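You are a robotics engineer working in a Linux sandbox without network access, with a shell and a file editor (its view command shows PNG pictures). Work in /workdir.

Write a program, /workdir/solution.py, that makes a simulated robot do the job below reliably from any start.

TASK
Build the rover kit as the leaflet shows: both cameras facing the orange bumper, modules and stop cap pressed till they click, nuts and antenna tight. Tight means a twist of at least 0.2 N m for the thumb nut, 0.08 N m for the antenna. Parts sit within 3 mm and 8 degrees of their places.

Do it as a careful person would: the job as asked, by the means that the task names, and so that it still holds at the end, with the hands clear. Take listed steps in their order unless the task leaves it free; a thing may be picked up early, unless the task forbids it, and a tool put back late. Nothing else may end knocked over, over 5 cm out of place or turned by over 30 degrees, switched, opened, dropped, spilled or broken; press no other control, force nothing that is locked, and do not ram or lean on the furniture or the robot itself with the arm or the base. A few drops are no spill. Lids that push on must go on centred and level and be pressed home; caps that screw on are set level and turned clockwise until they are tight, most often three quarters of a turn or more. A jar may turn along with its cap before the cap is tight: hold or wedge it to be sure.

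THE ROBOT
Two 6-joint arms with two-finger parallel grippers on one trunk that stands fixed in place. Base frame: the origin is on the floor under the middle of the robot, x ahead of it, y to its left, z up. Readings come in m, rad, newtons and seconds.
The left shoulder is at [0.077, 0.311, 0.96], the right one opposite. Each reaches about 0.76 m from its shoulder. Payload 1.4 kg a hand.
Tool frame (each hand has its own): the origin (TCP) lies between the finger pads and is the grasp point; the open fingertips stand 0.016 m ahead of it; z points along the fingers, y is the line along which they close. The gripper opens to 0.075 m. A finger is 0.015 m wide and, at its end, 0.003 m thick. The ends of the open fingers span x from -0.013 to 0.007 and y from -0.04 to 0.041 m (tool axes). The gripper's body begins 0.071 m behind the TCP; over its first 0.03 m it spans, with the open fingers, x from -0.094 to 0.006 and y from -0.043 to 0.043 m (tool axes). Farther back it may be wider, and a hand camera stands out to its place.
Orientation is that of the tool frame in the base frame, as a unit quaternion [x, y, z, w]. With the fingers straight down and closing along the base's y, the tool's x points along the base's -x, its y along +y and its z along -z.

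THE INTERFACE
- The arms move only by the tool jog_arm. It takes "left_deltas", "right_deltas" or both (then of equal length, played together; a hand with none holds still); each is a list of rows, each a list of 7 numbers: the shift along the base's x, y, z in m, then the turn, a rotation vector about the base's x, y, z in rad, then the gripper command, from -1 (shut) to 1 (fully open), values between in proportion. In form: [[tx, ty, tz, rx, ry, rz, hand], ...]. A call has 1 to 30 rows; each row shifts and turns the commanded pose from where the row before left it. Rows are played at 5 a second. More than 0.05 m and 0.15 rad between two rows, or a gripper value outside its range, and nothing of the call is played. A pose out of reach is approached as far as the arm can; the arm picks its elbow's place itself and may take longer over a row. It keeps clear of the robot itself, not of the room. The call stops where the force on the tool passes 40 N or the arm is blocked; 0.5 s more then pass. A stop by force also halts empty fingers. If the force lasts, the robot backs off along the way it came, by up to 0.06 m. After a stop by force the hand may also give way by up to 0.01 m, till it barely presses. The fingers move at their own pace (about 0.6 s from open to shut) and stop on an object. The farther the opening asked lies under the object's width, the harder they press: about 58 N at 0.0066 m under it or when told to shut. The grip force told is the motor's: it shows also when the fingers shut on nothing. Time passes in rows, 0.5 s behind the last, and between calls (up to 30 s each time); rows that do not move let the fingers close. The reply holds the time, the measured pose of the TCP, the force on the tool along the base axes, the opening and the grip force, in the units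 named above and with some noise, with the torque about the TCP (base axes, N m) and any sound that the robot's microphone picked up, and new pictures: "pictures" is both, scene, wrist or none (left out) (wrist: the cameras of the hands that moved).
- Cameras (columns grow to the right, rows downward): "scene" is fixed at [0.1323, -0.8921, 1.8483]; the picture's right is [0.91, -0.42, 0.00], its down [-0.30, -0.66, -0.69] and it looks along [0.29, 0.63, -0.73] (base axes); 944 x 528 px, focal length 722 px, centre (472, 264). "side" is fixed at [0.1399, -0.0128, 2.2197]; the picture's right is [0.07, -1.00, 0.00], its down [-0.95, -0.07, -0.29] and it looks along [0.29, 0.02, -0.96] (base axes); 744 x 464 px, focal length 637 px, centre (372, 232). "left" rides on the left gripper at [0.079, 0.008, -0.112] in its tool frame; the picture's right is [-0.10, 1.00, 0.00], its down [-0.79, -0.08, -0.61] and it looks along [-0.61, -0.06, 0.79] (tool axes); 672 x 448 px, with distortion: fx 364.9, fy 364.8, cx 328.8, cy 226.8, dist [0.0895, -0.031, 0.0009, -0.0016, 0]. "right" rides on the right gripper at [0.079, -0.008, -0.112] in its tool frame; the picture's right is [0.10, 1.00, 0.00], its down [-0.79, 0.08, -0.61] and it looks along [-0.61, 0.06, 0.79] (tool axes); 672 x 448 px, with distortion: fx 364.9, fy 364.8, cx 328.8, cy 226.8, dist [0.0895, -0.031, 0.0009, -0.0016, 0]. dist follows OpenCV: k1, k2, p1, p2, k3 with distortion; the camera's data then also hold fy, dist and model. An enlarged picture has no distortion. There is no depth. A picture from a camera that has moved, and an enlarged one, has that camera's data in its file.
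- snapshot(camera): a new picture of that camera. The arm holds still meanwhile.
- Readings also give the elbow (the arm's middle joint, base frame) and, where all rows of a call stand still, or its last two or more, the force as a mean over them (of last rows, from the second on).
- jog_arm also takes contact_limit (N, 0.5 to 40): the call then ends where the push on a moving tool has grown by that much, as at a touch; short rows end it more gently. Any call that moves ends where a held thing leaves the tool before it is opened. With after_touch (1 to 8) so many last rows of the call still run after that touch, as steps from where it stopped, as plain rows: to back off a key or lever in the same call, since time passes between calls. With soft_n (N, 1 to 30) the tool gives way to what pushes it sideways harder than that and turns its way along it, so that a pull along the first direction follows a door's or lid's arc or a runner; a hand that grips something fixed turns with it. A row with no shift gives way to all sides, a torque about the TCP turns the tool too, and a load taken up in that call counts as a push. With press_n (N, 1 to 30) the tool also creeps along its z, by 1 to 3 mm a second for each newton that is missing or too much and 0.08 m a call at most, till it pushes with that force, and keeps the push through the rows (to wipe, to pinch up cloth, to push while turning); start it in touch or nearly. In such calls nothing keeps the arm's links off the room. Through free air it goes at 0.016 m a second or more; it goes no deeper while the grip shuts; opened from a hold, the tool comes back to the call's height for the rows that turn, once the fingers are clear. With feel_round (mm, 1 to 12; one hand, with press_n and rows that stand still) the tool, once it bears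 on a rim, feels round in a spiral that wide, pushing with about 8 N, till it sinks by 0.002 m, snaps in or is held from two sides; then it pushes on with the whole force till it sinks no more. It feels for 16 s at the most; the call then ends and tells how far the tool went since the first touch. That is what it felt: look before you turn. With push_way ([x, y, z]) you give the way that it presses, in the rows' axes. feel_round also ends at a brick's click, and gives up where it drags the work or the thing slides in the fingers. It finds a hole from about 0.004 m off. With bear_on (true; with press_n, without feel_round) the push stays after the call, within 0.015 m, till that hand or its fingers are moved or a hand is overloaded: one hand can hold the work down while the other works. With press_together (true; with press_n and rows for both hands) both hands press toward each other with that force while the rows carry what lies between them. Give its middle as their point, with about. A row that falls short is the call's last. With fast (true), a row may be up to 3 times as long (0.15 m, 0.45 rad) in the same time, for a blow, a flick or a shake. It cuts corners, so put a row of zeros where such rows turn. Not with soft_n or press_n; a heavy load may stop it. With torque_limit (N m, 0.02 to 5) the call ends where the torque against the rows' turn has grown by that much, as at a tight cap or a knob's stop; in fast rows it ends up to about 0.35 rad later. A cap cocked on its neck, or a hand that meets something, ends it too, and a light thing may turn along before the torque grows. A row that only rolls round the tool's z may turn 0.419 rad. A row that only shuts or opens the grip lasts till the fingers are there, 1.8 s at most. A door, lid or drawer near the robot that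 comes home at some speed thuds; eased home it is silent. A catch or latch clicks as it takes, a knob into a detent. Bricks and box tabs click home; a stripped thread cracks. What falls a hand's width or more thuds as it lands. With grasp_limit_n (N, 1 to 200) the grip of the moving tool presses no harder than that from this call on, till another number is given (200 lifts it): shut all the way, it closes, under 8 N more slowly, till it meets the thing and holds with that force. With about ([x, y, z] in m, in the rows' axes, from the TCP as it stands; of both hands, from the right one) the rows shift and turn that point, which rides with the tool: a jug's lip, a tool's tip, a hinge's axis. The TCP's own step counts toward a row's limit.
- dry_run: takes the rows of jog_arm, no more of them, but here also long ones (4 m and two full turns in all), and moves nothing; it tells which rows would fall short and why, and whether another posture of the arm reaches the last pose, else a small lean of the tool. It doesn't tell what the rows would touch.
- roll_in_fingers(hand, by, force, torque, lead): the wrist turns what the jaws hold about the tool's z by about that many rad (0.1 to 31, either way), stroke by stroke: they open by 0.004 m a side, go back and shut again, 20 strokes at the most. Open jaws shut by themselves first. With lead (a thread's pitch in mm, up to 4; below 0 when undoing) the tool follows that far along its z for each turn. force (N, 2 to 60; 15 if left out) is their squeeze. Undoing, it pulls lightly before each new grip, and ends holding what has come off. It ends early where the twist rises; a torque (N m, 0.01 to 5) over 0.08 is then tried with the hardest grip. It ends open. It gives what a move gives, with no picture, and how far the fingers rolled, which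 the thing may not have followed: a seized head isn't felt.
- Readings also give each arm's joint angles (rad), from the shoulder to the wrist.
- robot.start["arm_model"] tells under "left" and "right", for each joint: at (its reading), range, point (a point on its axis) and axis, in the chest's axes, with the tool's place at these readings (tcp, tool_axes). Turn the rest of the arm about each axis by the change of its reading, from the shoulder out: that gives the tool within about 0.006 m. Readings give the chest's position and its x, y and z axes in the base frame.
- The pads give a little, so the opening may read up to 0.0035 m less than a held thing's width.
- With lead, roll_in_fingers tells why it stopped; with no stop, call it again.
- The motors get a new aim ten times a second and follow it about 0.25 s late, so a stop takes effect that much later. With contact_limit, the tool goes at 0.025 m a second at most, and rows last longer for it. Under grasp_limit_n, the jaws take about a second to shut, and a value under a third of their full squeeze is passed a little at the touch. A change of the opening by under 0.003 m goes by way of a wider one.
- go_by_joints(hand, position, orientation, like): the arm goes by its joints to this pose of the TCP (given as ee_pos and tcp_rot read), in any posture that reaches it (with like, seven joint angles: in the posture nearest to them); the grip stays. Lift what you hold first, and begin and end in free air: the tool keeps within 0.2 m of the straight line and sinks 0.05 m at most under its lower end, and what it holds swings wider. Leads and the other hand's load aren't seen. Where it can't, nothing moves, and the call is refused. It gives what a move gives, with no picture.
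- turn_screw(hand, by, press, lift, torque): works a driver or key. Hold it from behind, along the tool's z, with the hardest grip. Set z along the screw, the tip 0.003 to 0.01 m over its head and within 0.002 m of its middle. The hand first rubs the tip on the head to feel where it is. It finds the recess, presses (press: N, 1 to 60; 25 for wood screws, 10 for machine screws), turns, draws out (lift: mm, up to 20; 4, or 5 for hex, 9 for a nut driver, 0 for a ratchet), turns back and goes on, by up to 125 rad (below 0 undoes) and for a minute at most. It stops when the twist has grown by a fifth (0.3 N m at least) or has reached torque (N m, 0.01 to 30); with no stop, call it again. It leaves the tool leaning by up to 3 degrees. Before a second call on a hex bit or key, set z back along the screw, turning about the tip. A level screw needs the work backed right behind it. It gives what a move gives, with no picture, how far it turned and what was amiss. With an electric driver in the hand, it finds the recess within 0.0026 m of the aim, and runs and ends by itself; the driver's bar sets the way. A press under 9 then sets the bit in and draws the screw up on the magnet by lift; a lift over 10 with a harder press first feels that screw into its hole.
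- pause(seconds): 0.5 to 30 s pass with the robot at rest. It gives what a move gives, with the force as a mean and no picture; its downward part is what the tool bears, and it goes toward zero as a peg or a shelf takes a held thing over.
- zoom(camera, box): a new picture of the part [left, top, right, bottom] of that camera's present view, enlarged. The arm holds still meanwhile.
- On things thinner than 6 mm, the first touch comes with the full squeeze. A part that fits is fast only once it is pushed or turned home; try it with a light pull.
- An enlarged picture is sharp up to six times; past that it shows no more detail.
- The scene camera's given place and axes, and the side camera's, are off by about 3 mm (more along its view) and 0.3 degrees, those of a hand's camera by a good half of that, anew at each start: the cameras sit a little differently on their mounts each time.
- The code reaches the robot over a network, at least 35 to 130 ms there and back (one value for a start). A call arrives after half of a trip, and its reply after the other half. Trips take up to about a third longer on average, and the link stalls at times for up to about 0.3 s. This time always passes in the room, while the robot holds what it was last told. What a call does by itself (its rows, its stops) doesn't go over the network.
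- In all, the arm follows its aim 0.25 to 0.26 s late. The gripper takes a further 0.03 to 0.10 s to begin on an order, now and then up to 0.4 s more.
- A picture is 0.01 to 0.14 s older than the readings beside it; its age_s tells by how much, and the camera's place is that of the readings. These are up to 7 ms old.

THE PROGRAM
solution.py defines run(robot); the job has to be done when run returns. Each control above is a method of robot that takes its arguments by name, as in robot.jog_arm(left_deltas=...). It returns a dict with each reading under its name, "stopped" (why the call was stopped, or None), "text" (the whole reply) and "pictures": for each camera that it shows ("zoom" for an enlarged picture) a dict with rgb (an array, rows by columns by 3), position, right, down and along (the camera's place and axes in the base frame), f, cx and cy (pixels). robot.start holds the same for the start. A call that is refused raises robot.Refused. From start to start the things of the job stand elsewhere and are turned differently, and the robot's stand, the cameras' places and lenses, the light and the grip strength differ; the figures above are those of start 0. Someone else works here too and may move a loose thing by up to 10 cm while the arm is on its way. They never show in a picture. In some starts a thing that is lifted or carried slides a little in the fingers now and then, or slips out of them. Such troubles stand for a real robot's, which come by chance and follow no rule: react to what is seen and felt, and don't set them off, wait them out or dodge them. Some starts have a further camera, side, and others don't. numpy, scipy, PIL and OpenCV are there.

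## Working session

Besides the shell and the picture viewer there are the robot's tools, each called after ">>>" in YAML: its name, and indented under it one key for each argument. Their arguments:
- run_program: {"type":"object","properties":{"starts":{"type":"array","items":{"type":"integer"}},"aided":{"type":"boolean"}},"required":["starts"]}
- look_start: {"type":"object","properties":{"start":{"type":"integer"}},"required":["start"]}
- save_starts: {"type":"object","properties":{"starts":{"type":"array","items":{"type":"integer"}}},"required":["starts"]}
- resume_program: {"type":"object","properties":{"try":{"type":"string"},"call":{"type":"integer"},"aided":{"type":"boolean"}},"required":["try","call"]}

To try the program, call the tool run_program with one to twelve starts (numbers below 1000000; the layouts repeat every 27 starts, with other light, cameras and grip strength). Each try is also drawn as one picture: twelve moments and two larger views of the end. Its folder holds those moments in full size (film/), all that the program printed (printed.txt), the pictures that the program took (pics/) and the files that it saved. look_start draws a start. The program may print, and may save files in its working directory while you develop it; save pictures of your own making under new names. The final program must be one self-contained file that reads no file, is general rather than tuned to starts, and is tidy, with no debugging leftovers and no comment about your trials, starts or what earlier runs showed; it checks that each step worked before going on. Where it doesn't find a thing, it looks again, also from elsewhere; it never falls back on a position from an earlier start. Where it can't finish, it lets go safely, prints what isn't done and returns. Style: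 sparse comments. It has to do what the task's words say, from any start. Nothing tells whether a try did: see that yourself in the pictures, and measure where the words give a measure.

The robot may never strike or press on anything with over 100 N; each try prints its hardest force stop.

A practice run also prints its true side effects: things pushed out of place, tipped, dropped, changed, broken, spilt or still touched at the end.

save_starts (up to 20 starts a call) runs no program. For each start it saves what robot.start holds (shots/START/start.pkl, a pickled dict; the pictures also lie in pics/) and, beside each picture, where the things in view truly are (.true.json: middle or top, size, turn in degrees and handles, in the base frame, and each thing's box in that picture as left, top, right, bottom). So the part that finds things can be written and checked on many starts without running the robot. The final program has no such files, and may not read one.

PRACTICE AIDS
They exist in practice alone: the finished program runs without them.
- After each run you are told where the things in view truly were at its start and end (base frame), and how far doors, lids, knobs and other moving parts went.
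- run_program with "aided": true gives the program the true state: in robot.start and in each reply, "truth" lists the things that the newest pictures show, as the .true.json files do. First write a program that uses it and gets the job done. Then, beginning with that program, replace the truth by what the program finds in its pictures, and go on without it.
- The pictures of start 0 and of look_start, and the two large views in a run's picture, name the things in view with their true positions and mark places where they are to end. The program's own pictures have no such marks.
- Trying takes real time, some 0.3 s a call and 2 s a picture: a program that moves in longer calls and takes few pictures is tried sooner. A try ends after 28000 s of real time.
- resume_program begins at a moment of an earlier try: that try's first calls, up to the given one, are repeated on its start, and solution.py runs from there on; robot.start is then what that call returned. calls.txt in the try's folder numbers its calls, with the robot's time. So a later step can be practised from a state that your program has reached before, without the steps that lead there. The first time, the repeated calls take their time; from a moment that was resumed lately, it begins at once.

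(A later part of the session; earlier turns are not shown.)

```bash
cd /workdir; cat src/g_find.py
```

```text
# ---------------------------------------------------------------- finding and following the parts

RACK = (('short spacer', -160), ('short spacer', -115), ('short spacer', -70), ('long spacer', -25), ('long spacer', 20),
        ('long spacer', 65), ('antenna', 110), ('mast', 161.5))
LOOSE = ('base', 'plywood deck', 'top deck', 'rack', 'computer', 'battery', 'driver', 'stereo camera', 'lidar', 'stop cap',
         'nut', 'nut', 'nut')
TURNS = {'stereo camera': (180,), 'driver': (45, -45, 90), **dict.fromkeys(LOOSE[:3], (15, -15, 30, -30, 45, -45, 90, -90, 180))}
TWO_WAYS = ('driver', 'battery', 'computer')
ROOFS = (('base', 48.3), ('plywood deck', 4.7), ('top deck', 4.7))
LEANS = ((0, 0), (20, 0), (-20, 0), (40, 0), (-40, 0), (0, 15), (0, -15), (0, 30), (0, -30))
DIM, SEEN, GOOD = 0.45, 0.58, 0.64
# The plywood deck tips about its two front spacers when the stereo camera is pushed on.
HINGE = np.array([0, -31, 0]) * MM


class Finder(Planner):
    def track(self, cameras, part, point, size, sigma, axes=None):
        return self.match([self.picture(name, point, size) for name in cameras], part, sigma, axes)

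    def loose_deck(self, part):
        """The mounted plywood deck, if work on this part may tip it."""
        deck = self.named('plywood deck')
        return deck if part.name in (deck.name, 'stereo camera') and deck.parent is self.named('base') else None

    def leaps(self, part):
        """Sudden shifts to reckon with, as frames and their new places: the deck tips, a held part slides."""
        deck, leaps = self.loose_deck(part), []
        if deck:
            level = pose(np.array(SEATS[deck.name][1][0]) * MM)
            leaps += [(deck, swung(level, apply(level, HINGE), (a * DEG, 0, 0))) for a in (0, 3.5, 7)]
        if self.holder(part):
            leaps += [(part, shifted(part.local, 0.008 * np.array([np.cos(a), 0, np.sin(a)]))) for a in np.arange(6) * np.pi / 3]
        return leaps

    def match(self, views, part, sigma, axes=None):
        """Fits a part that may have shifted by sigma, or by more; gives the share of its outline found."""
        start, deck = self.belief.save(), self.loose_deck(part)
        best = -1, 0, 0, start
        trials = [(1, None), (3, None), *((2, leap) for leap in self.leaps(part)), (8, None), (1, None)]
        for i, (wider, leap) in enumerate(trials):
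            self.belief.restore(best[3] if i == len(trials) - 1 else start)
            if leap:
                leap[0].local = leap[1]
            self.belief.loosen(part, wider * sigma, axes=axes)
            self.belief.loosen(self.named('base'), (wider - 1) * spread(0.4, 0, 0, 0.3))
            if deck:
                self.belief.loosen(deck, np.r_[0, 0, 0, 0.6 * wider * DEG, 0, 0], axes=deck.T @ pose(HINGE))
            for hand in self.hands:
                self.belief.loosen(hand.tool, (wider - 1) * spread(0.5, 0.5, 0.1, 0.1))
            edges = fit(self.belief, views, self.parts, self.scene())
            share, whole = support(edges, part)[0], support(edges)[0]
            twins = [b for b in self.parts if b.name == part.name and np.linalg.norm(gap(b.T, part.T)[:2]) < 0.012]
            if (share + whole) / 2 > best[0] + 0.04 and len(twins) == 1:
                best = (share + whole) / 2, min(share, whole + 0.25), whole, self.belief.save()
            if best[1] > 0.68 and best[2] > (0.7 if deck else GOOD):
                break
        self.belief.restore(best[3] if best[1] > DIM else start)
        return best[1]

    def size_of(self, part):
        return float(np.clip(2 * part.model.radius + 0.03, 0.09, 0.3))

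    def sight(self, hands, part, side, up=0, lean=0):
        """Measures where a part lies."""
        sigma = spread(side, up, lean, 0 if part.name in ROUND else side)
        return self.track([h.side for h in hands], part, apply(part.T, part.model.middle), self.size_of(part), sigma)

    def watch(self, hands, part, slide=0.5):
        """Measures how a held part lies in the fingers; gives whether it was seen."""
        sigma = slide * np.array([MM, 0.3 * MM, MM, 0.5 * DEG, 2 * DEG, 0.5 * DEG])
        point = apply(part.T, part.model.middle * (1, 1, 0.5))
        share = self.track([h.side for h in hands], part, point, self.size_of(part), sigma, self.holder(part).T)
        return share > DIM or slide < 3 and self.watch(hands, part, 3)

    def stand_aside(self):
        for hand in self.hands:
            T = pose(hand.origin[:3, 3] + (0.13, 0.2 * hand.sign, 0.02), aim(hand.sign, 5 * DEG))
            if np.linalg.norm(gap(hand.T, T)[:3]) > 0.02:
                self.travel(hand, T)

    def overlook(self, hand, point, swing, distance=0.34, elevations=(55, 45, 35)):
        for elevation in np.radians(elevations):
            for far in (distance, distance + 0.08):
                V = self.viewpoint(hand, point, far, self.bearing(hand, point) - hand.sign * swing * DEG, elevation)
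                if hand.joints(V)[1] > 0.15 and self.room(hand, V) > 0.018:
                    self.approach(hand, V)
                    return True
        return False

    def approach(self, hand, goal, width=None, later=()):
        """Travels to a pose; the other arm gives way if it is near that pose, the later ones or the way there."""
        other = self.other(hand)
        if min(self.apart(hand, T) for T in (goal, *later)) > 0.04:
            with suppress(NoWay):
                return self.travel(hand, goal, width)
        try:
            self.travel(other, self.rest(other))
        except NoWay:
            self.travel(hand, self.rest(hand))
            self.travel(other, self.rest(other))
        self.travel(hand, goal, width)

    def confirm(self, part, camera, views, near, reach, deck=None):
        """Tries the places on the bench or on a deck that look like the part; keeps the one where its outline fits best."""
        group = [b for b in self.parts if part in b.chain()]
        others = [b for b in self.parts if b not in group and b.name not in ('bars', 'unknown')]
        start, level = self.belief.save(), deck.T[2, 3] + 5 * MM if deck else BENCH

        def trial(view, T, side, yaw):
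            self.belief.restore(start)
            part.parent = deck
            part.put(T @ flat(0, 0, 0, np.pi * (part.name in TWO_WAYS and yaw_of(T) > 0)))
            self.belief.loosen(part, spread(side, 0.1, 0.05, 0 if part.name in ROUND else yaw), keep=0)
            edges = fit(self.belief, [view], group, self.scene())
            share, count = support(edges)
            marks = np.concatenate([e.support() for e in edges]).mean() if count > 25 and clearance([part], others) > -0.002 else -1
            return min(share, marks + 0.1), part.T, self.belief.save()

        def better(old, new, margin):
            return new if new[0] > old[0] + margin else old

        best = 0, None, None
        for T in candidates(views, part.name, [b for b in self.scene() if b not in group], level, self.middle - 0.48):
            self.belief.restore(start)
            point = apply(T, part.model.middle)
            if near is not None and np.linalg.norm((point - near)[:2]) > reach:
                continue
            if any(b.model.distance(apply(inv(b.T), point[None]), 0.01) < 0.003 for b in others + [self.beyond()] * (near is None)):
                continue
            view = self.picture(camera, point, 2 * part.model.radius + 0.05)
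            found = trial(view, T, 6, 2 if part.name == 'rack' else 8)
            for a in TURNS.get(part.name, ()):
                if 0.2 < found[0] < (0.76 if part.name == 'driver' else GOOD):
                    found = better(found, trial(view, T @ flat(0, 0, 0, a * DEG), 6, 8), 0.06 if a == 180 else 0.02)
            for a in (6, -6) * (part.name == 'base'):
                found = better(found, trial(view, found[1] @ flat(0, 0, 0, a * DEG), 2, 1.5), 0.02)
            best = better(best, found, 0)
            if best[0] > GOOD:
                break
        self.belief.restore(best[2] if best[0] > SEEN else start)
        return best[0] > SEEN

    def tiles(self):
        return [self.picture('scene', np.array([0.6, y, BENCH]), 0.6) for y in (-0.36, 0.36, 0.0)]

    def find(self, part, near=None, reach=0.16):
        """Looks for a part, first with the scene camera, then from the hands."""
        if near is not None and self.confirm(part, 'scene', [self.picture('scene', near, 0.45)], near, reach):
            return
        spots = [near] * 3 if near is not None else []
        spots += [np.array([x, self.middle + y, BENCH])
                  for x, y in ((0.5, -0.32), (0.5, 0.3), (0.65, -0.38), (0.65, 0.33), (0.55, -0.15), (0.55, 0.1))]
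        for i, spot in enumerate(spots):
            hand = self.left if spot[1] > 0 else self.right
            if self.overlook(hand, spot, (0, 35, -25)[i % 3]):
                views = [self.picture(hand.side, spot, 1.0)]
                if self.confirm(part, hand.side, views, near if spot is near else None, reach):
                    return
            if i == 0 and near is not None and part.name != 'base' and self.askew(part, near):
                return
        self.stand_aside()
        if not self.confirm(part, 'scene', self.tiles(), None, 0):
            raise Failed(f'the {part.name} is not to be seen')

    def review(self, camera='scene', views=None):
        """Finds again whatever is no longer where it stood on the bench."""
        views = views or self.tiles()
        for part in [b for b in self.parts if b.name in LOOSE and b.parent is None]:
            start, point = self.belief.save(), apply(part.T, part.model.middle)
            self.belief.loosen(part, spread(1, 0, 0, 0.5))
            share, count = support(fit(self.belief, views, [b for b in self.parts if part in b.chain()], self.scene()))
            self.belief.restore(start)
            if count > 40 and share < DIM:
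                if part.name != 'base' or self.track([camera], part, point, 0.3, spread(2, 0, 0, 1.5)) < SEEN:
                    self.confirm(part, camera, views, point, 0.16)

    def spot(self, part, places, hand=None):
        """Looks for a part at these places (parent, pose on it), with the scene camera or from a hand."""
        for parent, local in places:
            point = apply(local if parent is None else parent.T @ local, part.model.middle)
            if hand is None or self.overlook(hand, point, 15, 0.26):
                start, free = self.belief.save(), float(parent is not None)
                part.parent, part.local = parent, local
                self.belief.loosen(part, spread(0.5, 0.3, 0.2, 0.3), keep=0)
                view = self.picture(hand.side if hand else 'scene', point, self.size_of(part))
                share = self.match([view], part, spread(1.5, free, free, 0 if part.name in ROUND else 1.5))
                if share > SEEN and paint(view, part, self.scene()) > 0.25:
                    return True
                self.belief.restore(start)
        return False

    def askew(self, part, near):
        """Looks for a part that leans against something or lies on the rover, from two sides at once."""
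        hand, base, start = self.left if near[1] > 0 else self.right, self.named('base'), self.belief.save()
        roof = max(b.T[2, 3] + z * MM for b in self.parts for name, z in ROOFS if b.name == name and base in b.chain())
        wide, known = self.picture('scene', near, 0.45), [b for b in self.scene() if b is not part]
        places = [(T, level) for level in (BENCH, roof) for T in candidates([wide], part.name, known, level, -1, 3)
                  if np.linalg.norm((T[:3, 3] - near)[:2]) < 0.2 and (level == BENCH or np.linalg.norm(gap(T, base.T)[:2]) < 0.1)]
        for T, level in places:
            point = apply(T, part.model.middle)
            if not self.overlook(hand, point, 10, 0.28):
                continue
            views, start = [self.picture(c, point, 2 * part.model.radius + 0.05) for c in ('scene', hand.side)], self.belief.save()
            T, best = T @ flat(0, 0, 0, np.pi * (yaw_of(T) > 0)), (SEEN + 0.02, None)
            for lean in LEANS:
                self.belief.restore(start)
                A = swung(T, point, T[:3, :3] @ np.radians([*lean, 0]))
                part.parent, part.local = None, shifted(A, (level + 0.002 - apply(A, part.model.corners)[:, 2].min()) * UP)
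                self.belief.loosen(part, spread(5, 4, 7, 0 if part.name in ROUND else 8), keep=0)
                share = support(fit(self.belief, views, [part], self.scene(), 2400))[0]
                if share > best[0] and min(paint(v, part, self.scene()) for v in views) > 0.25:
                    best = share, self.belief.save()
            self.belief.restore(best[1] or start)
            if best[1]:
                return True
        return False

    def recover(self, part, places):
        """Finds a lost part: where it was last thought to be, at these places, or wherever it has got to."""
        self.stand_aside()
        self.review()
        point, deck = apply(part.T, part.model.middle), self.named('top deck')
        if part.parent is None:
            places = [(None, flat(*part.T[:2, 3], BENCH + LOOKS[part.name][6] * MM, yaw_of(part.T))), *places]
        else:
            places = [(part.parent, part.local), *places]
        for hand in (None, self.left if point[1] > 0 else self.right):
            if self.spot(part, places, hand):
                return
            if deck.parent and part.name in ROUND and (hand is None or self.overlook(hand, deck.T[:3, 3], 15, 0.26)):
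                camera = hand.side if hand else 'scene'
                if self.confirm(part, camera, [self.picture(camera, deck.T[:3, 3], 0.3)], deck.T[:3, 3], 0.1, deck):
                    return
        self.find(part, point * (1, 1, 0) + BENCH * UP)

    def face(self, part):
        """Tells the stereo camera's dark front from its bright back, and turns its model round if need be."""
        point = apply(part.T, part.model.middle)
        hand = self.left if point[1] > 0 else self.right
        for swing in (0, 35, -30):
            if self.overlook(hand, point, swing, 0.22, (35, 27, 43)):
                view, others = self.picture(hand.side, point, 0.13), [b for b in self.scene() if b is not part]
                kept, turned = (paint(view, Body('', part.model, part.T @ flat(0, 0, 0, a)), others) for a in (0, np.pi))
                if turned > kept + 0.2:
                    self.belief.loosen(part, spread(1.5, 0.1, 0.05, 1.5), keep=0)
                    part.local = part.local @ flat(0, 0, 0, np.pi)
                if abs(turned - kept) > 0.2:
                    break

    def add(self, name, local=None, parent=None):
        part = Body(name, self.models[name], local, parent)
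        self.parts.append(part)
        self.belief.loosen(part, spread(0.7, 0.1, 0.1, 0 if name in ROUND else 1))
        return part

    def recognize(self, hand, point):
        """Fits what the hand's camera sees to the known parts, which tells how the arm's readings are off."""
        views, start = [self.picture(hand.side, point, 1.0)], self.belief.save()
        best = SEEN, start
        for scale in (0, 2, 3):
            self.belief.restore(start)
            if scale:
                hand.mistrust(scale)
            share = support(fit(self.belief, views, self.parts, self.scene(), 1500 + 2000 * scale))[0]
            if share > best[0] + 0.02 * (best[1] is not start):
                best = share, self.belief.save()
            if best[0] > 0.7:
                break
        self.belief.restore(best[1])
        return best[1] is not start

    def calibrate(self, hand):
        point = np.array([0.56, self.middle - 0.045 + 0.28 * hand.sign, BENCH])
        if not any(self.overlook(hand, point, swing) and self.recognize(hand, point) for swing in (0, 20, -15)):
            raise Failed('the parts are not to be made out from the hand')
        self.review(hand.side, [self.picture(hand.side, point, 1.0)])
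        point = apply(self.named('base').T, 0.05 * UP)
        any(self.overlook(hand, point, swing) and self.recognize(hand, point) for swing in (40, 10, 25))

    def survey(self):
        self.models, self.parts = kit_models(), [UNKNOWN]
        self.stand_aside()
        self.parts, views, missing = [], self.tiles(), []
        for name in LOOSE:
            part = self.add(name, flat(2, 0, 0))
            for small, x in RACK if name == 'rack' else []:
                self.add(small, flat(x * MM, 0, 8 * MM), part)
            if not self.confirm(part, 'scene', views, None, 0):
                missing.append(part)
            self.middle = self.named('base').T[1, 3]
        self.parts += [UNKNOWN] * any(b.name in ('base', 'rack') for b in missing)
        for hand in self.hands:
            self.calibrate(hand)
        for part in missing:
            self.find(part)
            self.middle = self.named('base').T[1, 3]
        self.parts = [b for b in self.parts if b is not UNKNOWN]
        for name in ('plywood deck', 'top deck'):
            self.add('bars', shifted(self.named(name).T, -0.016 * UP))
```

```bash
cd /workdir; cat src/h_work.py
```

```text
# ---------------------------------------------------------------- picking up and setting on

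SLIDERS = ('computer', 'battery', 'driver')
# At flatter tilts the fingertips slide over a part and do not take it along.
CLINGING = (28, 36, 42, 46)


def down(force):
    return np.array([0, 0, -force, 0, 0, 0])


class Worker(Finder):
    def pick(self, hand, part, G, width):
        hold = inv(G) @ part.T

        def goal(z):
            return shifted(part.T @ inv(hold), z * UP)

        self.approach(hand, goal(0.03), opening(width), [goal(0)])
        if self.sight([hand], part, 2.0) < SEEN:
            raise Lost(part)
        self.move(hand, goal(0.015), 0.008)
        self.settle(hand, goal(0.015), 1.5 * MM, 2)
        self.move(hand, goal(0), 0.006)
        self.settle(hand, goal(0), 1.5 * MM, 2)
        self.grip(hand, 0)
        if not max(-0.005, -0.7 * width) < hand.width - width < 0.003:
            self.grip(hand, opening(width))
            self.move(hand, goal(0.035), 0.01)
            raise Lost(part, 'was missed by the fingers')
        self.home = part.parent, part.local
        self.belief.attach(part, hand.tool)
        hand.held, hand.span = part, hand.width
        self.belief.loosen(part, np.array([0.7 * MM, MM, 0.7 * MM, DEG, DEG, DEG]), axes=hand.T)
        self.move(hand, shifted(hand.T, 0.028 * UP), 0.008)

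    def relax(self, hand):
        self.follow(hand, [hand.T] * 2, down(0))

    def release(self, hand, host):
        part, hand.held = hand.held, None
        self.belief.attach(part, host)
        self.follow(hand, [hand.T] * 2, down(0.4))
        widths = [min(OPEN, hand.width + k * MM) for k in ((9, 13, 18, 25, 32) if hand.width > 0.005 else (5,))]
        self.grip(hand, max(widths, key=lambda w: min(self.room(hand, shifted(hand.T, z * UP), w, most=0.008) for z in (0, 0.015, 0.03))))

    def rise(self, hand, height=0.025):
        """Lifts the hand, and tilts it up where the arm would not reach otherwise."""
        T = shifted(hand.T, height * UP)
        ways = [swung(T, apply(T, TIP), a * DEG * turn(heading_of(T) * UP)[:, 1]) for a in (0, -3, 3, -6, 6, -10)]
        goal = max(ways, key=lambda T: min(0.28, hand.joints(T)[1]))
        self.move(hand, goal, 0.008)
        self.settle(hand, goal, 4 * MM, 2)

    def jostle(self):
        self.belief.loosen(self.named('base'), spread(0.4, 0, 0, 0.25))

    def off(self, part, seat):
        """How far a part's foot lies from a seat, in base axes."""
        return gap(seat.T, part.T)

    def over(self, part, seat, height):
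        """The tool pose that holds a part over its seat, a little flatter if the arm would be too straight."""
        T, hand = shifted(seat.T, height * UP), self.holder(part)
        G = T @ inv(part.local)
        ways = [swung(G, T[:3, 3], -a * DEG * turn(heading_of(G) * UP)[:, 1]) for a in range(4)]
        return max(ways, key=lambda G: min(-57 * DEG, hand.joints(G)[0][2]))

    def astray(self, part, seat):
        d = self.off(part, seat)
        return np.linalg.norm(d[:2]) + abs(d[5]) * part.model.radius * 0.6 * (part.name not in ROUND) + 0.015 * np.linalg.norm(d[3:5])

    def carry(self, hand, part, seat, entry):
        """Takes the held part to just over its seat, with the other hand looking on."""
        G = self.stance(hand, part, part.local, seat.T, entry + 0.008, hand.width + 3 * MM, -9)[1]
        if part.name in ROUND:
            seat.put(pose(seat.T[:3, 3], turn(UP * wrap(yaw_of(G @ part.local) - yaw_of(seat.T))) @ seat.T[:3, :3]))
        high = next((z for z in (0.02, 0.015) if hand.joints(shifted(G, (entry + z) * UP))[1] > 0.07), 0.01)
        poses = [shifted(G, z * UP) for z in (0, entry / 2, entry + high, entry)]
        other = self.other(hand)
        V = self.vantage(other, part, poses)

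        def look_on():
            if np.abs(gap(other.T, V)).max() > 0.005 and self.apart(other, V) > 0.03:
                with suppress(NoWay):
                    self.travel(other, V)

        look_on()
        self.approach(hand, poses[2], later=poses)
        look_on()

    def align(self, hand, part, seat, height):
        """Brings the held part over its seat by sight, coming down to this height."""
        for look in range(4):
            before = self.off(part, seat)
            if not self.watch(self.hands, part, 0.2 if look else 1.0):
                raise Failed(f'the {part.name} is not to be made out in the fingers')
            if look and np.linalg.norm((self.off(part, seat) - before)[:2]) < 1.5 * MM:
                break
            self.move(hand, self.over(part, seat, height + 0.003), 0.005)
        for _ in range(2):
            if self.astray(part, seat) < MM:
                break
            self.move(hand, self.over(part, seat, height), 0.005)

    def wiggle(self, hand, goal, radius, force):
        """Comes down to a pose, pushes lightly and circles there."""
        way = steps(hand.T, goal, 0.002) + [goal]
        circle = [s * np.array([np.cos(a), np.sin(a), 0]) for s, a in zip(np.linspace(0.5, 1.1, 10), np.arange(10))] + [np.zeros(3)]
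        pushes = [down(0)] * len(way) + [np.r_[0.2 * radius * c, 0, 0, 0] + down(force * min(1, (i + 1) / 4)) for i, c in enumerate(circle)]
        self.follow(hand, way + [shifted(goal, radius * MM * c) for c in circle], np.array(pushes))
        self.jostle()

    def enter(self, hand, part, seat, entry):
        """Gets the held part started on its seat."""
        for attempt in range(3):
            self.align(hand, part, seat, entry + 0.003)
            for radius in (1.3, 2.0, 3.0):
                self.wiggle(hand, self.over(part, seat, entry - MM), radius, 1.0 + radius / 3)
                if radius > 1.5 or self.off(part, seat)[2] > entry - 0.0045 or self.loose_deck(part):
                    self.watch(self.hands, part, 0.5)
                if self.off(part, seat)[2] < entry - 0.003:
                    return
            self.relax(hand)
            self.move(hand, self.over(part, seat, entry + 0.012), 0.005)
        raise Failed(f'the {part.name} does not go on')

    def lower(self, hand, part, seat):
        """Takes the held part down the posts in stages, and eases it where it binds."""
        for _ in range(12):
            height = self.off(part, seat)[2] - 0.02
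            if height < 0.004:
                break
            goal = self.over(part, seat, height)
            self.follow(hand, steps(hand.T, goal, 0.007) + [goal], down(0))
            if self.off(part, seat)[2] > height + 0.007:
                self.relax(hand)
                self.watch(self.hands, part, 1.0)
                self.wiggle(hand, self.over(part, seat, self.off(part, seat)[2] - 0.003), 2.0, 1.5)

    def press(self, hand, part, seat):
        """Pushes the held part home, harder if it should click and has not."""
        goal = self.over(part, seat, 0)
        path = steps(hand.T, goal, 0.007)
        self.follow(hand, path + [goal] * 2, np.array([down(0)] * len(path) + [down(1), down(2)]))
        for force in (3.5, 6):
            if part.name in CLICKS and not self.clicked and (force < 4 or part.name != 'stereo camera'):
                self.follow(hand, [goal] * 3, down(force))
        self.jostle()

    def set_down(self, hand, part, spot):
        self.carry(hand, part, spot, 0.003)
        self.watch(self.hands, part, 1.0)
        self.move(hand, self.over(part, spot, 0.004), 0.006)
        self.follow(hand, [self.over(part, spot, 0)] * 3, np.array([down(0), down(0.5), down(1)]))
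        self.release(hand, spot.parent)
        self.rise(hand)
        self.belief.loosen(part, spread(1, 2, 2, 0))
        self.belief.know(part, flat(*part.local[:2, 3], spot.local[2, 3], yaw_of(part.local)), spread(50, 0.1, 0.1, 50))

    def spots(self, part):
        """Free places where a part could be set down, the nearest first."""
        deck, spots = self.named('top deck'), []
        if deck.parent and part.model.radius < 0.025:
            spots += [Frame(flat(x * MM, y * MM, 5 * MM), deck) for x, y in ((-38, -12), (-42, -55), (36, -5), (0, -72))]
        turns = [0] if part.name in ROUND else [0, 18, -18, 35, -35]
        bench = [flat(x, self.middle + y, BENCH, yaw_of(part.T) + a * DEG)
                 for x in np.arange(0.45, 0.63, 0.04) for y in np.arange(-0.445, 0.4, 0.05) for a in turns]
        spots += [Frame(T) for T in sorted(bench, key=lambda T: np.linalg.norm(gap(part.T, T) * (1, 1, 0, 0, 0, 0.08)))]
        others = [b for b in self.parts if b is not part]
        return [s for s in spots if clearance([Body('', part.model, shifted(s.T, 0.012 * UP))], others, 0.01) > 0.008]

    def detour(self, part, goal, rise, least, lead_in):
        """A free place from which a part is easier to take to its goal, and the way there that lead_in gives."""
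        best = least + 0.15, None, None
        for spot in self.spots(part)[:130]:
            onward = self.ease_from(part, spot.T, goal, rise, best[0])
            if onward > best[0] + 0.05:
                ease, *way = lead_in(spot)
                if ease > least + 0.1 and ease + 0.3 > best[0] + 0.05:
                    best = min(onward, ease + 0.3), spot, way
            if best[0] > 0.7:
                break
        return best[1:]

    def relay(self, part, goal, rise, least):
        """Sets a part down where a hand can take it on to its goal."""
        if self.plan(part, part.T, 0.02)[0] < least + 0.1:
            return False
        spot, way = self.detour(part, goal, rise, least, lambda spot: self.plan(part, spot.T, 0.02))
        if spot:
            self.pick(way[0], part, *way[1:])
            self.set_down(way[0], part, spot)
        return bool(spot)

    def drag(self, part, goal, rise, least):
        """Slides a flat part over the bench under two fingertips, to where it can be picked up."""
        hand = self.left if part.T[1, 3] > self.middle - 0.04 else self.right
        top = apply(part.T, part.model.corners[:, 2].max() * UP)
        width = 0.85 * np.ptp(part.model.solids[-1].corners[:, 1])
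        others = [b for b in self.parts if b is not part]

        def slide(spot):
            return [part.T] + steps(part.T, spot.T, 0.012, 0.08)

        def lead_in(spot, points=(top,)):
            if spot.parent or clearance([Body('', part.model, T) for T in slide(spot)[2:]], others, 0.01) < 0.006:
                return 0, None
            return self.touch(hand, [(p, slide(spot)) for p in points], part, width, tilts=CLINGING)

        spot, back = None, unit((hand.origin[:3, 3] - top) * (1, 1, 0))
        R = aim(self.bearing(hand, top), CLINGING[-1] * DEG)
        if part.name == 'computer' and hand.joints(pose(top - R @ TIP, R))[0][2] < -50 * DEG:
            spot = Frame(shifted(part.T, 0.022 * back))
            way = lead_in(spot, [top + k * MM * back for k in (9, 13, 16, 19)])[1:]
        if not spot or way[0] is None:
            spot, way = self.detour(part, goal, rise, least, lead_in)
        if not spot:
            return False
        path = way[0]
        hold = inv(part.T) @ path[0]
        self.approach(hand, shifted(path[0], 0.025 * UP), width, path[::4])
        if self.sight([hand], part, 2.0) < SEEN:
            raise Lost(part)
        path = [T @ hold for T in slide(spot)]
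        self.move(hand, shifted(path[0], 0.003 * UP), 0.008)
        self.follow(hand, [path[0]] * 3, np.array([down(1), down(3), down(4)]))
        hold = inv(hand.T) @ part.T
        self.follow(hand, path, np.r_[2.5 * unit(path[-1][:3, 3] - path[0][:3, 3]), 0, 0, 0] + down(4))
        self.relax(hand)
        T = hand.T @ hold
        part.local = flat(*T[:2, 3], BENCH, yaw_of(T))
        self.rise(hand, 0.04)
        if self.sight([hand], part, 5.0) < DIM:
            raise Lost(part)
        return True

    def fetch(self, part, goal, rise):
        """Picks a part up with the hand that can take it to its goal; gives that hand."""
        if part.name == 'stereo camera':
            self.face(part)
        for moves in range(7):
            ease, hand, G, width = self.plan(part, goal, rise)
            slide = part.name in SLIDERS and lean_of(part.T) < 4 * DEG and ease < (0.45 if moves else 0.3)
            carry = ease < (0.3 if moves else 0.55)
            if moves == 6 or not (slide and self.drag(part, goal, rise, ease) or carry and self.relay(part, goal, rise, ease)):
                break
        if hand is None:
            raise Lost(part, 'is out of reach')
        self.pick(hand, part, G, width)
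        return hand

    def lean_on(self, hand, G, force):
        self.move(hand, shifted(G, 0.003 * UP), 0.008)
        self.follow(hand, [G] * 4, np.outer((0, 0.3, 0.7, 1), down(force)))

    def steady(self, hand, deck, others=()):
        """The easiest way to set the fingertips on the rear of the plywood deck."""
        points = (-40.5, 44, 16.7), (40.5, 44, 16.7), (-58, 45, 4.7), (58, 45, 4.7)
        return self.touch(hand, [(apply(deck.T, np.array(p) * MM), [deck.T]) for p in points], deck, 0.008, others)

    def level(self, deck):
        """Presses the rear of the plywood deck down if it has tipped."""
        for force in (5, 7, 9):
            if lean_of(deck.local) < 1.5 * DEG:
                break
            ease, path, hand = max(((*self.steady(h, deck), h) for h in self.hands), key=lambda s: s[0])
            if path is None:
                raise Failed('the rear of the plywood deck is out of reach')
            self.approach(hand, shifted(path[0], 0.022 * UP), 0.008, path)
            self.lean_on(hand, path[0], force)
            self.relax(hand)
            self.rise(hand, 0.035)
            self.jostle()
            self.sight([hand], deck, 0.2)

    def tap(self, part):
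        """Presses on a part with the fingertips till it clicks; the other hand keeps a loose deck from tipping."""
        top = apply(part.T, part.model.corners[:, 2].max() * UP)
        hand = max(self.hands, key=lambda h: self.touch(h, [(top, [part.T])], part, 0.008)[0] + 0.3 * (np.linalg.norm(h.T[:3, 3] - top) < 0.08))
        path = self.touch(hand, [(top, [part.T])], part, 0.008)[1]
        if path is None:
            raise Failed(f'the top of the {part.name} is out of reach')
        G, other, deck, hold = path[0], self.other(hand), self.loose_deck(part), None
        self.approach(hand, shifted(G, 0.022 * UP), 0.008, [G])
        with suppress(NoWay):
            path = deck and self.steady(other, deck, hand.shape() + hand.shape(G) + hand.shape(shifted(G, 0.03 * UP)))[1]
            if path:
                self.travel(other, shifted(path[0], 0.022 * UP), 0.008)
                self.lean_on(other, path[0], 6)
                hold = other
        self.lean_on(hand, G, 2)
        for force in (4, 6, 8, 10, 12, 15):
            if self.clicked or deck and force > 8 or not self.follow(hand, [G] * 3, down(force)):
                break
        for h in [hand, hold] if hold else [hand]:
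            self.relax(h)
            self.rise(h)
        self.jostle()
        self.sight([hand], part, 0.5, 1, 0.5)

    def screw(self, part, seat):
        """Runs a nut or the antenna down stroke by stroke, with a grip that slips, and then tightens it."""
        squeeze, torque = THREADS[part.name]
        width = GRIPS[part.name][0][1] * MM
        wide = opening(width)

        def height():
            return self.off(part, seat)[2]

        def axis():
            return shifted(seat.T, max(0, height()) * UP)

        def stroke():
            return [axis() @ G for G in arc]

        def swing(to):
            poses = stroke()
            at = int(np.argmin([np.linalg.norm(gap(hand.T, G)[3:]) for G in poses]))
            way = poses[at:to + 1] if at < to else poses[to:at + 1][::-1]
            if self.play({hand: [wide] + hand.orders(steps(hand.T, poses[at], 0.006)[:-1] + way)}):
                hand.learn()

        def look():
            self.jostle()
            for up in (0.6, 2):
                if self.sight([hand], part, 0.05, up, 0.05) > DIM + 0.05:
                    return
            self.rise(hand)
            raise Lost(part)

        self.belief.know(part, pose(seat.local[:3, 3] + height() * UP, turn(yaw_of(part.local) * UP)), spread(0.25, 50, 0.4, 50))
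        hand, arc = max(((h, self.arc(h, part, axis())) for h in self.hands), key=lambda a: len(a[1]) + 2 * self.near(a[0], part))
        if len(arc) < 3:
            raise Failed(f'there is no room to turn the {part.name}')
        lookout = int(np.argmax([self.visible(part, seat.T, (G @ hand.mount)[:3, 3]) - 0.012 * i - 0.05 * (i > 0) for i, G in enumerate(arc)]))
        arc = [inv(axis()) @ G for G in arc]
        if not self.near(hand, part) or min(self.apart(hand, G) for G in stroke()) < 0.04:
            if self.near(hand, part):
                self.rise(hand)
            self.approach(hand, shifted(stroke()[len(arc) // 2], 0.025 * UP), wide, stroke())
            look()
            self.move(hand, stroke()[len(arc) // 2], 0.008)
        stalled, stops = False, 0
        for count in range(150):
            looking = count % max(2, 20 // len(arc)) == 0 or stalled
            if looking:
                swing(lookout)
                look()
            if lookout or not looking:
                swing(0)
            poses = stroke()
            self.settle(hand, poses[0], 2 * MM, 3)
            if stalled or height() < 0.2 * MM:
                self.grip(hand, 0, 2.5 * squeeze)
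                start, firm = hand.T, abs(hand.width - width) < 0.004
                slow = [G for A, B in zip(poses, poses[1:8]) for G in steps(A, B, 0.01, 0.036)]
                stalled = not self.follow(hand, slow, down(0), torque_limit=torque) and 'torque' in self.stop
                tight = stalled and firm and height() < SEATED[part.name] and (not stops or abs(gap(start, hand.T)[5]) < 22 * DEG)
                stops = stops + 1 if tight else 0
                if stops == 2:
                    break
            else:
                stalled = not self.play({hand: [0.0] + hand.orders(poses[1:], down(0.5))}, grasp_limit_n=squeeze, torque_limit=0.4 * torque)
        self.grip(hand, wide)
        self.rise(hand)
        if stops < 2:
            raise Failed(f'the {part.name} does not get tight')

    def near(self, hand, part):
        return np.linalg.norm(hand.T[:3, 3] - part.T[:3, 3]) < 0.04

    def seat(self, name, index):
        host, places, entry = SEATS[name]
        return Frame(pose(np.array(places[index]) * MM), self.named(host)), entry * MM

    def started(self, part, seat, entry):
        d = self.off(part, seat)
        return np.linalg.norm(d[:2]) < 0.004 and d[2] < entry - 0.002

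    def mount(self, part, seat, entry):
        if 'spacer' in part.name:
            # It slides down the last bit by itself, which leaves more room for the hand.
            seat, entry = Frame(shifted(seat.local, 0.012 * UP), seat.parent), entry - 0.012
        hand = self.holder(part) or self.fetch(part, seat.T, entry + 0.008)
        self.clicked = False
        if not self.started(part, seat, entry):
            self.carry(hand, part, seat, entry)
            self.enter(hand, part, seat, entry)
        if part.name not in THREADS:
            self.lower(hand, part, seat)
            self.press(hand, part, seat)
        self.release(hand, seat.parent)
        if 'spacer' in part.name:
            part.put(shifted(part.T, -(self.off(part, seat)[2] + 0.012) * UP))
        if part.name not in THREADS:
            self.rise(hand)
        if self.sight(self.hands, part, 1, 1.5, 1) < DIM:
            self.rise(hand)
            raise Lost(part)

    def fasten(self, part, seat):
        deck = part is not self.loose_deck(part) and self.loose_deck(part)
        if part.name in THREADS:
            self.screw(part, seat)
        elif part.name in CLICKS and not self.clicked:
            if deck:
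                self.level(deck)
            self.tap(part)
        if deck:
            self.level(deck)
```

```bash
cd /workdir; cat src/i_job.py; cat dev/mock.py
```

```text
# ---------------------------------------------------------------- the job

class Builder(Worker):
    def post_grips(self, hand, base, post, poses, low):
        """Ways to hold a post while the base goes through these poses: (ease, tool poses), best first."""
        found, home = [], base.local
        for z in (low, low + 15, low + 30):
            points = [apply(T, np.array([*post, z]) * MM) for T in poses]
            for tilt in np.radians([52, 58, 64, 46, 40]):
                for swing in np.radians([-10, 5, 20, 35, 48, -22]) * -hand.sign:
                    path = [pose(p, aim(self.bearing(hand, p) + swing, tilt)) for p in points]
                    ease = 1.0
                    for k in (0, -1, len(poses) // 2):
                        base.local = poses[k]
                        ease = min(ease, self.ease(hand, path[k], 0.024, None, 0.2)) if ease > 0.2 else ease
                    found.append((ease - (z - low) / 300, path))
        base.local = home
        return sorted(found, key=lambda f: -f[0])[:8]

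    def shift_base(self, goal, low):
        """Slides and turns the base on the bench, with a hand on each side post."""
        base = self.named('base')
        poses = [base.T] + steps(base.T, goal, 0.005, 0.05)
        pairs = [(min(a, b, min(clearance(self.left.shape(A[k], 0.024), self.right.shape(B[k], 0.024), 0.03) for k in (0, -1)) / 0.03), A, B)
                 for a, A in self.post_grips(self.left, base, POSTS[0], poses, low)[:4]
                 for b, B in self.post_grips(self.right, base, POSTS[1], poses, low)[:4]]
        ease, *paths = max(pairs, key=lambda p: p[0])
        if ease < 0.2:
            raise Failed('the base is out of reach')
        paths = dict(zip(self.hands, paths))
        holds = {hand: inv(base.T) @ path[0] for hand, path in paths.items()}

        def behind(T):
            return shifted(T, -0.03 * T[:3, 2])

        for hand in self.hands:
            go = self.approach if hand is self.left else self.travel
            go(hand, behind(base.T @ holds[hand]), 0.024)
            if self.track([hand.side], base, apply(base.T, (0, 0, 0.08)), 0.3, spread(0.5, 0, 0, 0.3)) < DIM:
                raise Lost(base)
            self.move(hand, base.T @ holds[hand], 0.008)
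        for hand in self.hands:
            hand.grip = 0
        self.play({hand: [hand.order] for hand in self.hands}, grasp_limit_n=20)
        marks = [apply(inv(base.T), hand.T[:3, 3]) for hand in self.hands]
        pushes = {hand: np.array([np.r_[3 * unit(B[:3, 3] - A[:3, 3]), 0, 0, 0] for A, B in zip(path, path[1:])]) for hand, path in paths.items()}
        self.play({hand: hand.orders(path[1:], pushes[hand] * np.minimum(1, np.arange(1, len(path))[:, None] / 3), False) for hand, path in paths.items()})
        for _ in range(4):
            if max(np.linalg.norm(gap(hand.T, path[-1])[:2]) for hand, path in paths.items()) < 0.004:
                break
            self.play({hand: [displaced(hand.order, s * gap(hand.T, path[-1])) for s in (0.45, 0.9)] for hand, path in paths.items()})
        self.play({hand: hand.orders([hand.T] * 3) for hand in self.hands})
        was, now = marks[1] - marks[0], self.right.T[:3, 3] - self.left.T[:3, 3]
        T = flat(0, 0, BENCH, np.arctan2(now[1], now[0]) - np.arctan2(was[1], was[0]))
        base.local = shifted(T, ((self.left.T[:3, 3] + self.right.T[:3, 3]) / 2 - apply(T, np.mean(marks, 0))) * (1, 1, 0))
        for hand in self.hands:
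            hand.grip = 0.024
        self.play({hand: [hand.order] for hand in self.hands}, grasp_limit_n=200)
        self.play({hand: hand.orders(steps(hand.T, behind(hand.T), 0.008)) for hand in self.hands})
        if self.track(('left', 'right'), base, apply(base.T, (0, 0, 0.08)), 0.3, spread(2, 0, 0, 1.5)) < DIM:
            raise Lost(base)

    def place_base(self, yaw, low):
        """Brings the base as near to the robot as the rack allows, turned so that the next parts can be reached."""
        base = self.named('base')
        others = [b for b in self.parts if base not in b.chain()]
        goals = [flat(x, y, BENCH, yaw * DEG) for x in np.arange(0.56, 0.7, 0.003) for y in np.arange(-0.1, 0.16, 0.01)]
        goals.sort(key=lambda T: T[0, 3] + np.interp(abs(T[1, 3] - 0.04), (0, 0.01, 0.14), (0, 0.002, 0.14)))
        for _ in range(5):
            goal = next((T for T in goals if clearance([Body('', base.model, T)], others, 0.012) > 0.011), flat(*base.T[:3, 3], yaw * DEG))
            d = gap(base.T, goal)
            if np.linalg.norm(d[:2]) < 0.008 and abs(d[5]) < 5 * DEG:
                break
            try:
                self.shift_base(between(base.T, goal, 1 / np.ceil(abs(d[5]) + 0.001)), low)
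            except Lost:
                self.recover(base, [])

    def install(self, name, index=0):
        """Sets the next part of this kind on its seat and makes it fast."""
        seat, entry = self.seat(name, index)
        base = self.named('base')
        part = next(b for b in self.parts if b.name == name and base not in b.chain())
        self.home, self.clicked, lost = (part.parent, part.local), False, False
        for attempt in range(7):
            try:
                if lost:
                    self.recover(part, [(seat.parent, shifted(seat.local, 0.002 * UP)), self.home])
                    lost = False
                elif attempt:
                    self.review()
                fast = name in CLICKS or name in THREADS
                if self.holder(part) or not (self.started(part, seat, entry) if fast else self.seated(part, seat)):
                    self.mount(part, seat, entry)
                if self.started(part, seat, entry):
                    self.fasten(part, seat)
                if self.seated(part, seat) and (self.clicked or name not in CLICKS):
                    return
            except Failed as trouble:
                print(trouble)
                lost = lost or isinstance(trouble, Lost)
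        raise Failed(f'the {name} could not be fitted')

    def seated(self, part, seat):
        d = self.off(part, seat)
        square = lean_of(part.T) < 5 * DEG and (part.name in ROUND or abs(d[5]) < 6 * DEG)
        return square and np.linalg.norm(d[:2]) < 0.003 and d[2] < SEATED.get(part.name, 2.5 * MM)

    def steps(self):
        def fit_on(name, index=0):
            return name, lambda: self.install(name, index)

        yield 'look round', self.survey
        yield 'base', lambda: self.place_base(-115, 75)
        yield from (fit_on('driver'), fit_on('battery'))
        yield from (fit_on('short spacer', i) for i in (2, 1, 0))
        yield from (fit_on('plywood deck'), fit_on('stereo camera'))
        yield 'turn of the base', lambda: self.place_base(-28, 110)
        yield fit_on('computer')
        yield from (fit_on('long spacer', i) for i in (2, 1, 0))
        yield fit_on('top deck')
        yield from (fit_on('nut', i) for i in (2, 1, 0))
        yield from (fit_on(name) for name in ('stop cap', 'lidar', 'antenna', 'mast'))

    def put_away(self, hand):
        """Sets down what a hand still holds."""
        part = hand.held
        for spot in [Frame(self.home[1], self.home[0])] + self.spots(part):
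            if hand.held and self.stance(hand, part, part.local, spot.T, 0.02, hand.width + 3 * MM, 0.2)[1] is not None:
                with suppress(Failed):
                    self.set_down(hand, part, spot)

    def finish(self):
        for hand in self.hands:
            if hand.held:
                self.put_away(hand)
            with suppress(Failed):
                self.approach(hand, self.rest(hand))


def run(robot):
    builder = Builder(robot)
    todo = list(builder.steps())
    try:
        while todo:
            todo[0][1]()
            todo.pop(0)
    except (Failed, robot.Refused) as trouble:
        print(f'Stopped: {trouble}. Not done: {", ".join(name for name, _ in todo)}.')
    builder.finish()
    if not todo:
        print('The rover is built.')
import sys,pickle,os,time
import numpy as np
src=open(os.environ.get('SRC','/workdir/solution.py')).read()
os.makedirs('/tmp/mock',exist_ok=True); os.chdir('/tmp/mock')
exec(compile(src,'/workdir/solution.py','exec'))
STOP={}
wrap_method(Worker,'pick',lambda self,hand,part,G,width:STOP.update({hand.side:width}))
import json
N=int(sys.argv[1]); SKIP=int(sys.argv[2]) if len(sys.argv)>2 else 0
def _track(self,cameras,part,*a,**k):
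    for c in cameras: self.picture(c,part.T[:3,3],0.2)
    if part.name in THREADS and part.parent is not None and not self.holder(part) and DBG.get('screwing'): part.put(DBG['screwing'].T)
    return 0.8
Finder.track=_track
Finder.review=lambda self:0
wrap_method(Worker,'screw',lambda self,part,seat:DBG.update(screwing=seat),lambda *a:DBG.update(screwing=None))
def _sv(self):
    self.models=kit_models(); W=json.load(open('/workdir/dev/worlds.json'))[str(N)]
    if not any(n=='stop cap' for n,_ in W): W.append(('stop cap',flat(0.53,-0.21,BENCH)))
    for n,T in W:
        p=self.add(n,np.array(T))
        for small,x in RACK if n=='rack' else []: self.add(small,flat(x*MM,0,8*MM),p)
        if 'deck' in n: self.add('bars',shifted(p.T,-0.016*UP))
    self.stand_aside()
Finder.survey=_sv
STIFFNESS=STIFFNESS*1e6; FRICTION=FRICTION*0
Worker.wiggle=lambda self,hand,goal,*a:self.move(hand,shifted(goal,-0.003*UP))
wrap_method(Worker,'press',lambda self,*a:setattr(self,'clicked',os.environ.get('TAP') is None))
_ck=checkpoint
def checkpoint(rig,tag):
    say('====',tag)
    if int(tag.split()[0])>=15 if tag[0].isdigit() else 0:
        os.makedirs(f'/tmp/mock/{N}',exist_ok=True); os.chdir(f'/tmp/mock/{N}'); _ck(rig,tag); os.rename('ck_%04d.pkl'%DBG['calls'],tag.split()[0]+'.pkl'); pickle.dump((rig.robot.robot.T,rig.robot.robot.w),open(tag.split()[0]+'.rob','wb'))
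wrap_method(Worker,'lean_on',lambda self,hand,G,force:force==2 and setattr(self,'clicked',True))
DBG['quiet']=True
_enter=Worker.enter
def _en(self,hand,part,seat,entry):
    if part.name==os.environ.get('FAILAT'): raise Failed('test')
    return _enter(self,hand,part,seat,entry)
Worker.enter=_en
class Mock:
    class Refused(Exception): pass
    def __init__(s,n):
        s.start=pickle.load(open(f'/workdir/shots/{n}/start.pkl','rb')); s.t=0; s.calls=0; s.pics=0
        s.T={h:pose(s.start[h+'_ee_pos'],Rotation.from_quat(s.start[h+'_tcp_rot']).as_matrix()) for h in('left','right')}
        s.mount={h:inv(s.T[h])@camera_pose(s.start['pictures'][h]) for h in s.T}; s.w={h:0.075 for h in s.T}
    def reply(s):
        r=dict(stopped=None,time=round(s.t,1),text='',pictures={}); s.calls+=1
        for h,T in s.T.items():
            g=1 if h=='left' else -1
            q=inverse(shifted(T,-np.array([0.06,0.3*g,0.96]))); m=min((q-LOWEST).min(),(HIGHEST-q).min())
            if m<0: print('OUT OF REACH',h,q,m)
            q=q*(-g,1,1,1,g,-g)+(0,0,np.pi/2,0,np.pi/2,0)
            r.update({h+'_ee_pos':list(T[:3,3]),h+'_tcp_rot':list(Rotation.from_matrix(T[:3,:3]).as_quat()),h+'_joint angles':list(np.insert(q,2,0)),h+'_grip_width':s.w[h],h+'_contact_force':[0,0,0],h+'_moment':[0,0,0],h+'_finger_force':0})
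        return r
    def jog_arm(s,**k):
        if k.get('press_n'): return dict(s.reply(),text='heard: snap')
        if k.get('torque_limit') and 'grasp_limit_n' not in k: return dict(s.reply(),stopped='torque')
        for h in s.T:
            rows=k.get(h+'_deltas',[]); assert len(rows)<=30
            for r in rows:
                assert np.linalg.norm(r[:3])<=0.05 and np.linalg.norm(r[3:6])<=0.15
                s.T[h]=pose(s.T[h][:3,3]+r[:3],turn(r[3:6])@s.T[h][:3,:3]); s.w[h]=max((r[6]+1)/2*0.075,STOP.get(h,0.008) if r[6]<-0.99 else 0)
        s.t+=0.5+0.2*max(len(k.get(h+'_deltas',[])) for h in s.T)
        r=s.reply()
        
        return r
    def pause(s,seconds): s.t+=seconds; return s.reply()
    def zoom(s,camera,box):
        p=dict(s.start['pictures'][camera]); s.pics+=1
        H,W=p['rgb'].shape[:2]; assert 0<=box[0]<box[2]<=W and 0<=box[1]<box[3]<=H,box
        if camera in s.T:
            C=s.T[camera]@s.mount[camera]; p.update(position=C[:3,3],right=C[:3,0],down=C[:3,1],along=C[:3,2])
        k=W/(box[2]-box[0]); p.update(f=p['f']*k,cx=(p['cx']-box[0])*k,cy=(p['cy']-box[1])*k,rgb=p['rgb']*0+128); p.pop('dist',0)
        return dict(pictures={'zoom':p},stopped=None,text='')
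if __name__=='__main__':
    STOP_AT=None; m=Mock(N)
    if SKIP: CK=base64.b85encode(open(f'/tmp/mock/{N}/{SKIP}.pkl','rb').read()).decode(); m.T,m.w=pickle.load(open(f'/tmp/mock/{N}/{SKIP}.rob','rb'))
    t=time.time(); run(m); print('sim',m.t,'calls',m.calls,'pics',m.pics,'cpu',time.time()-t)
```

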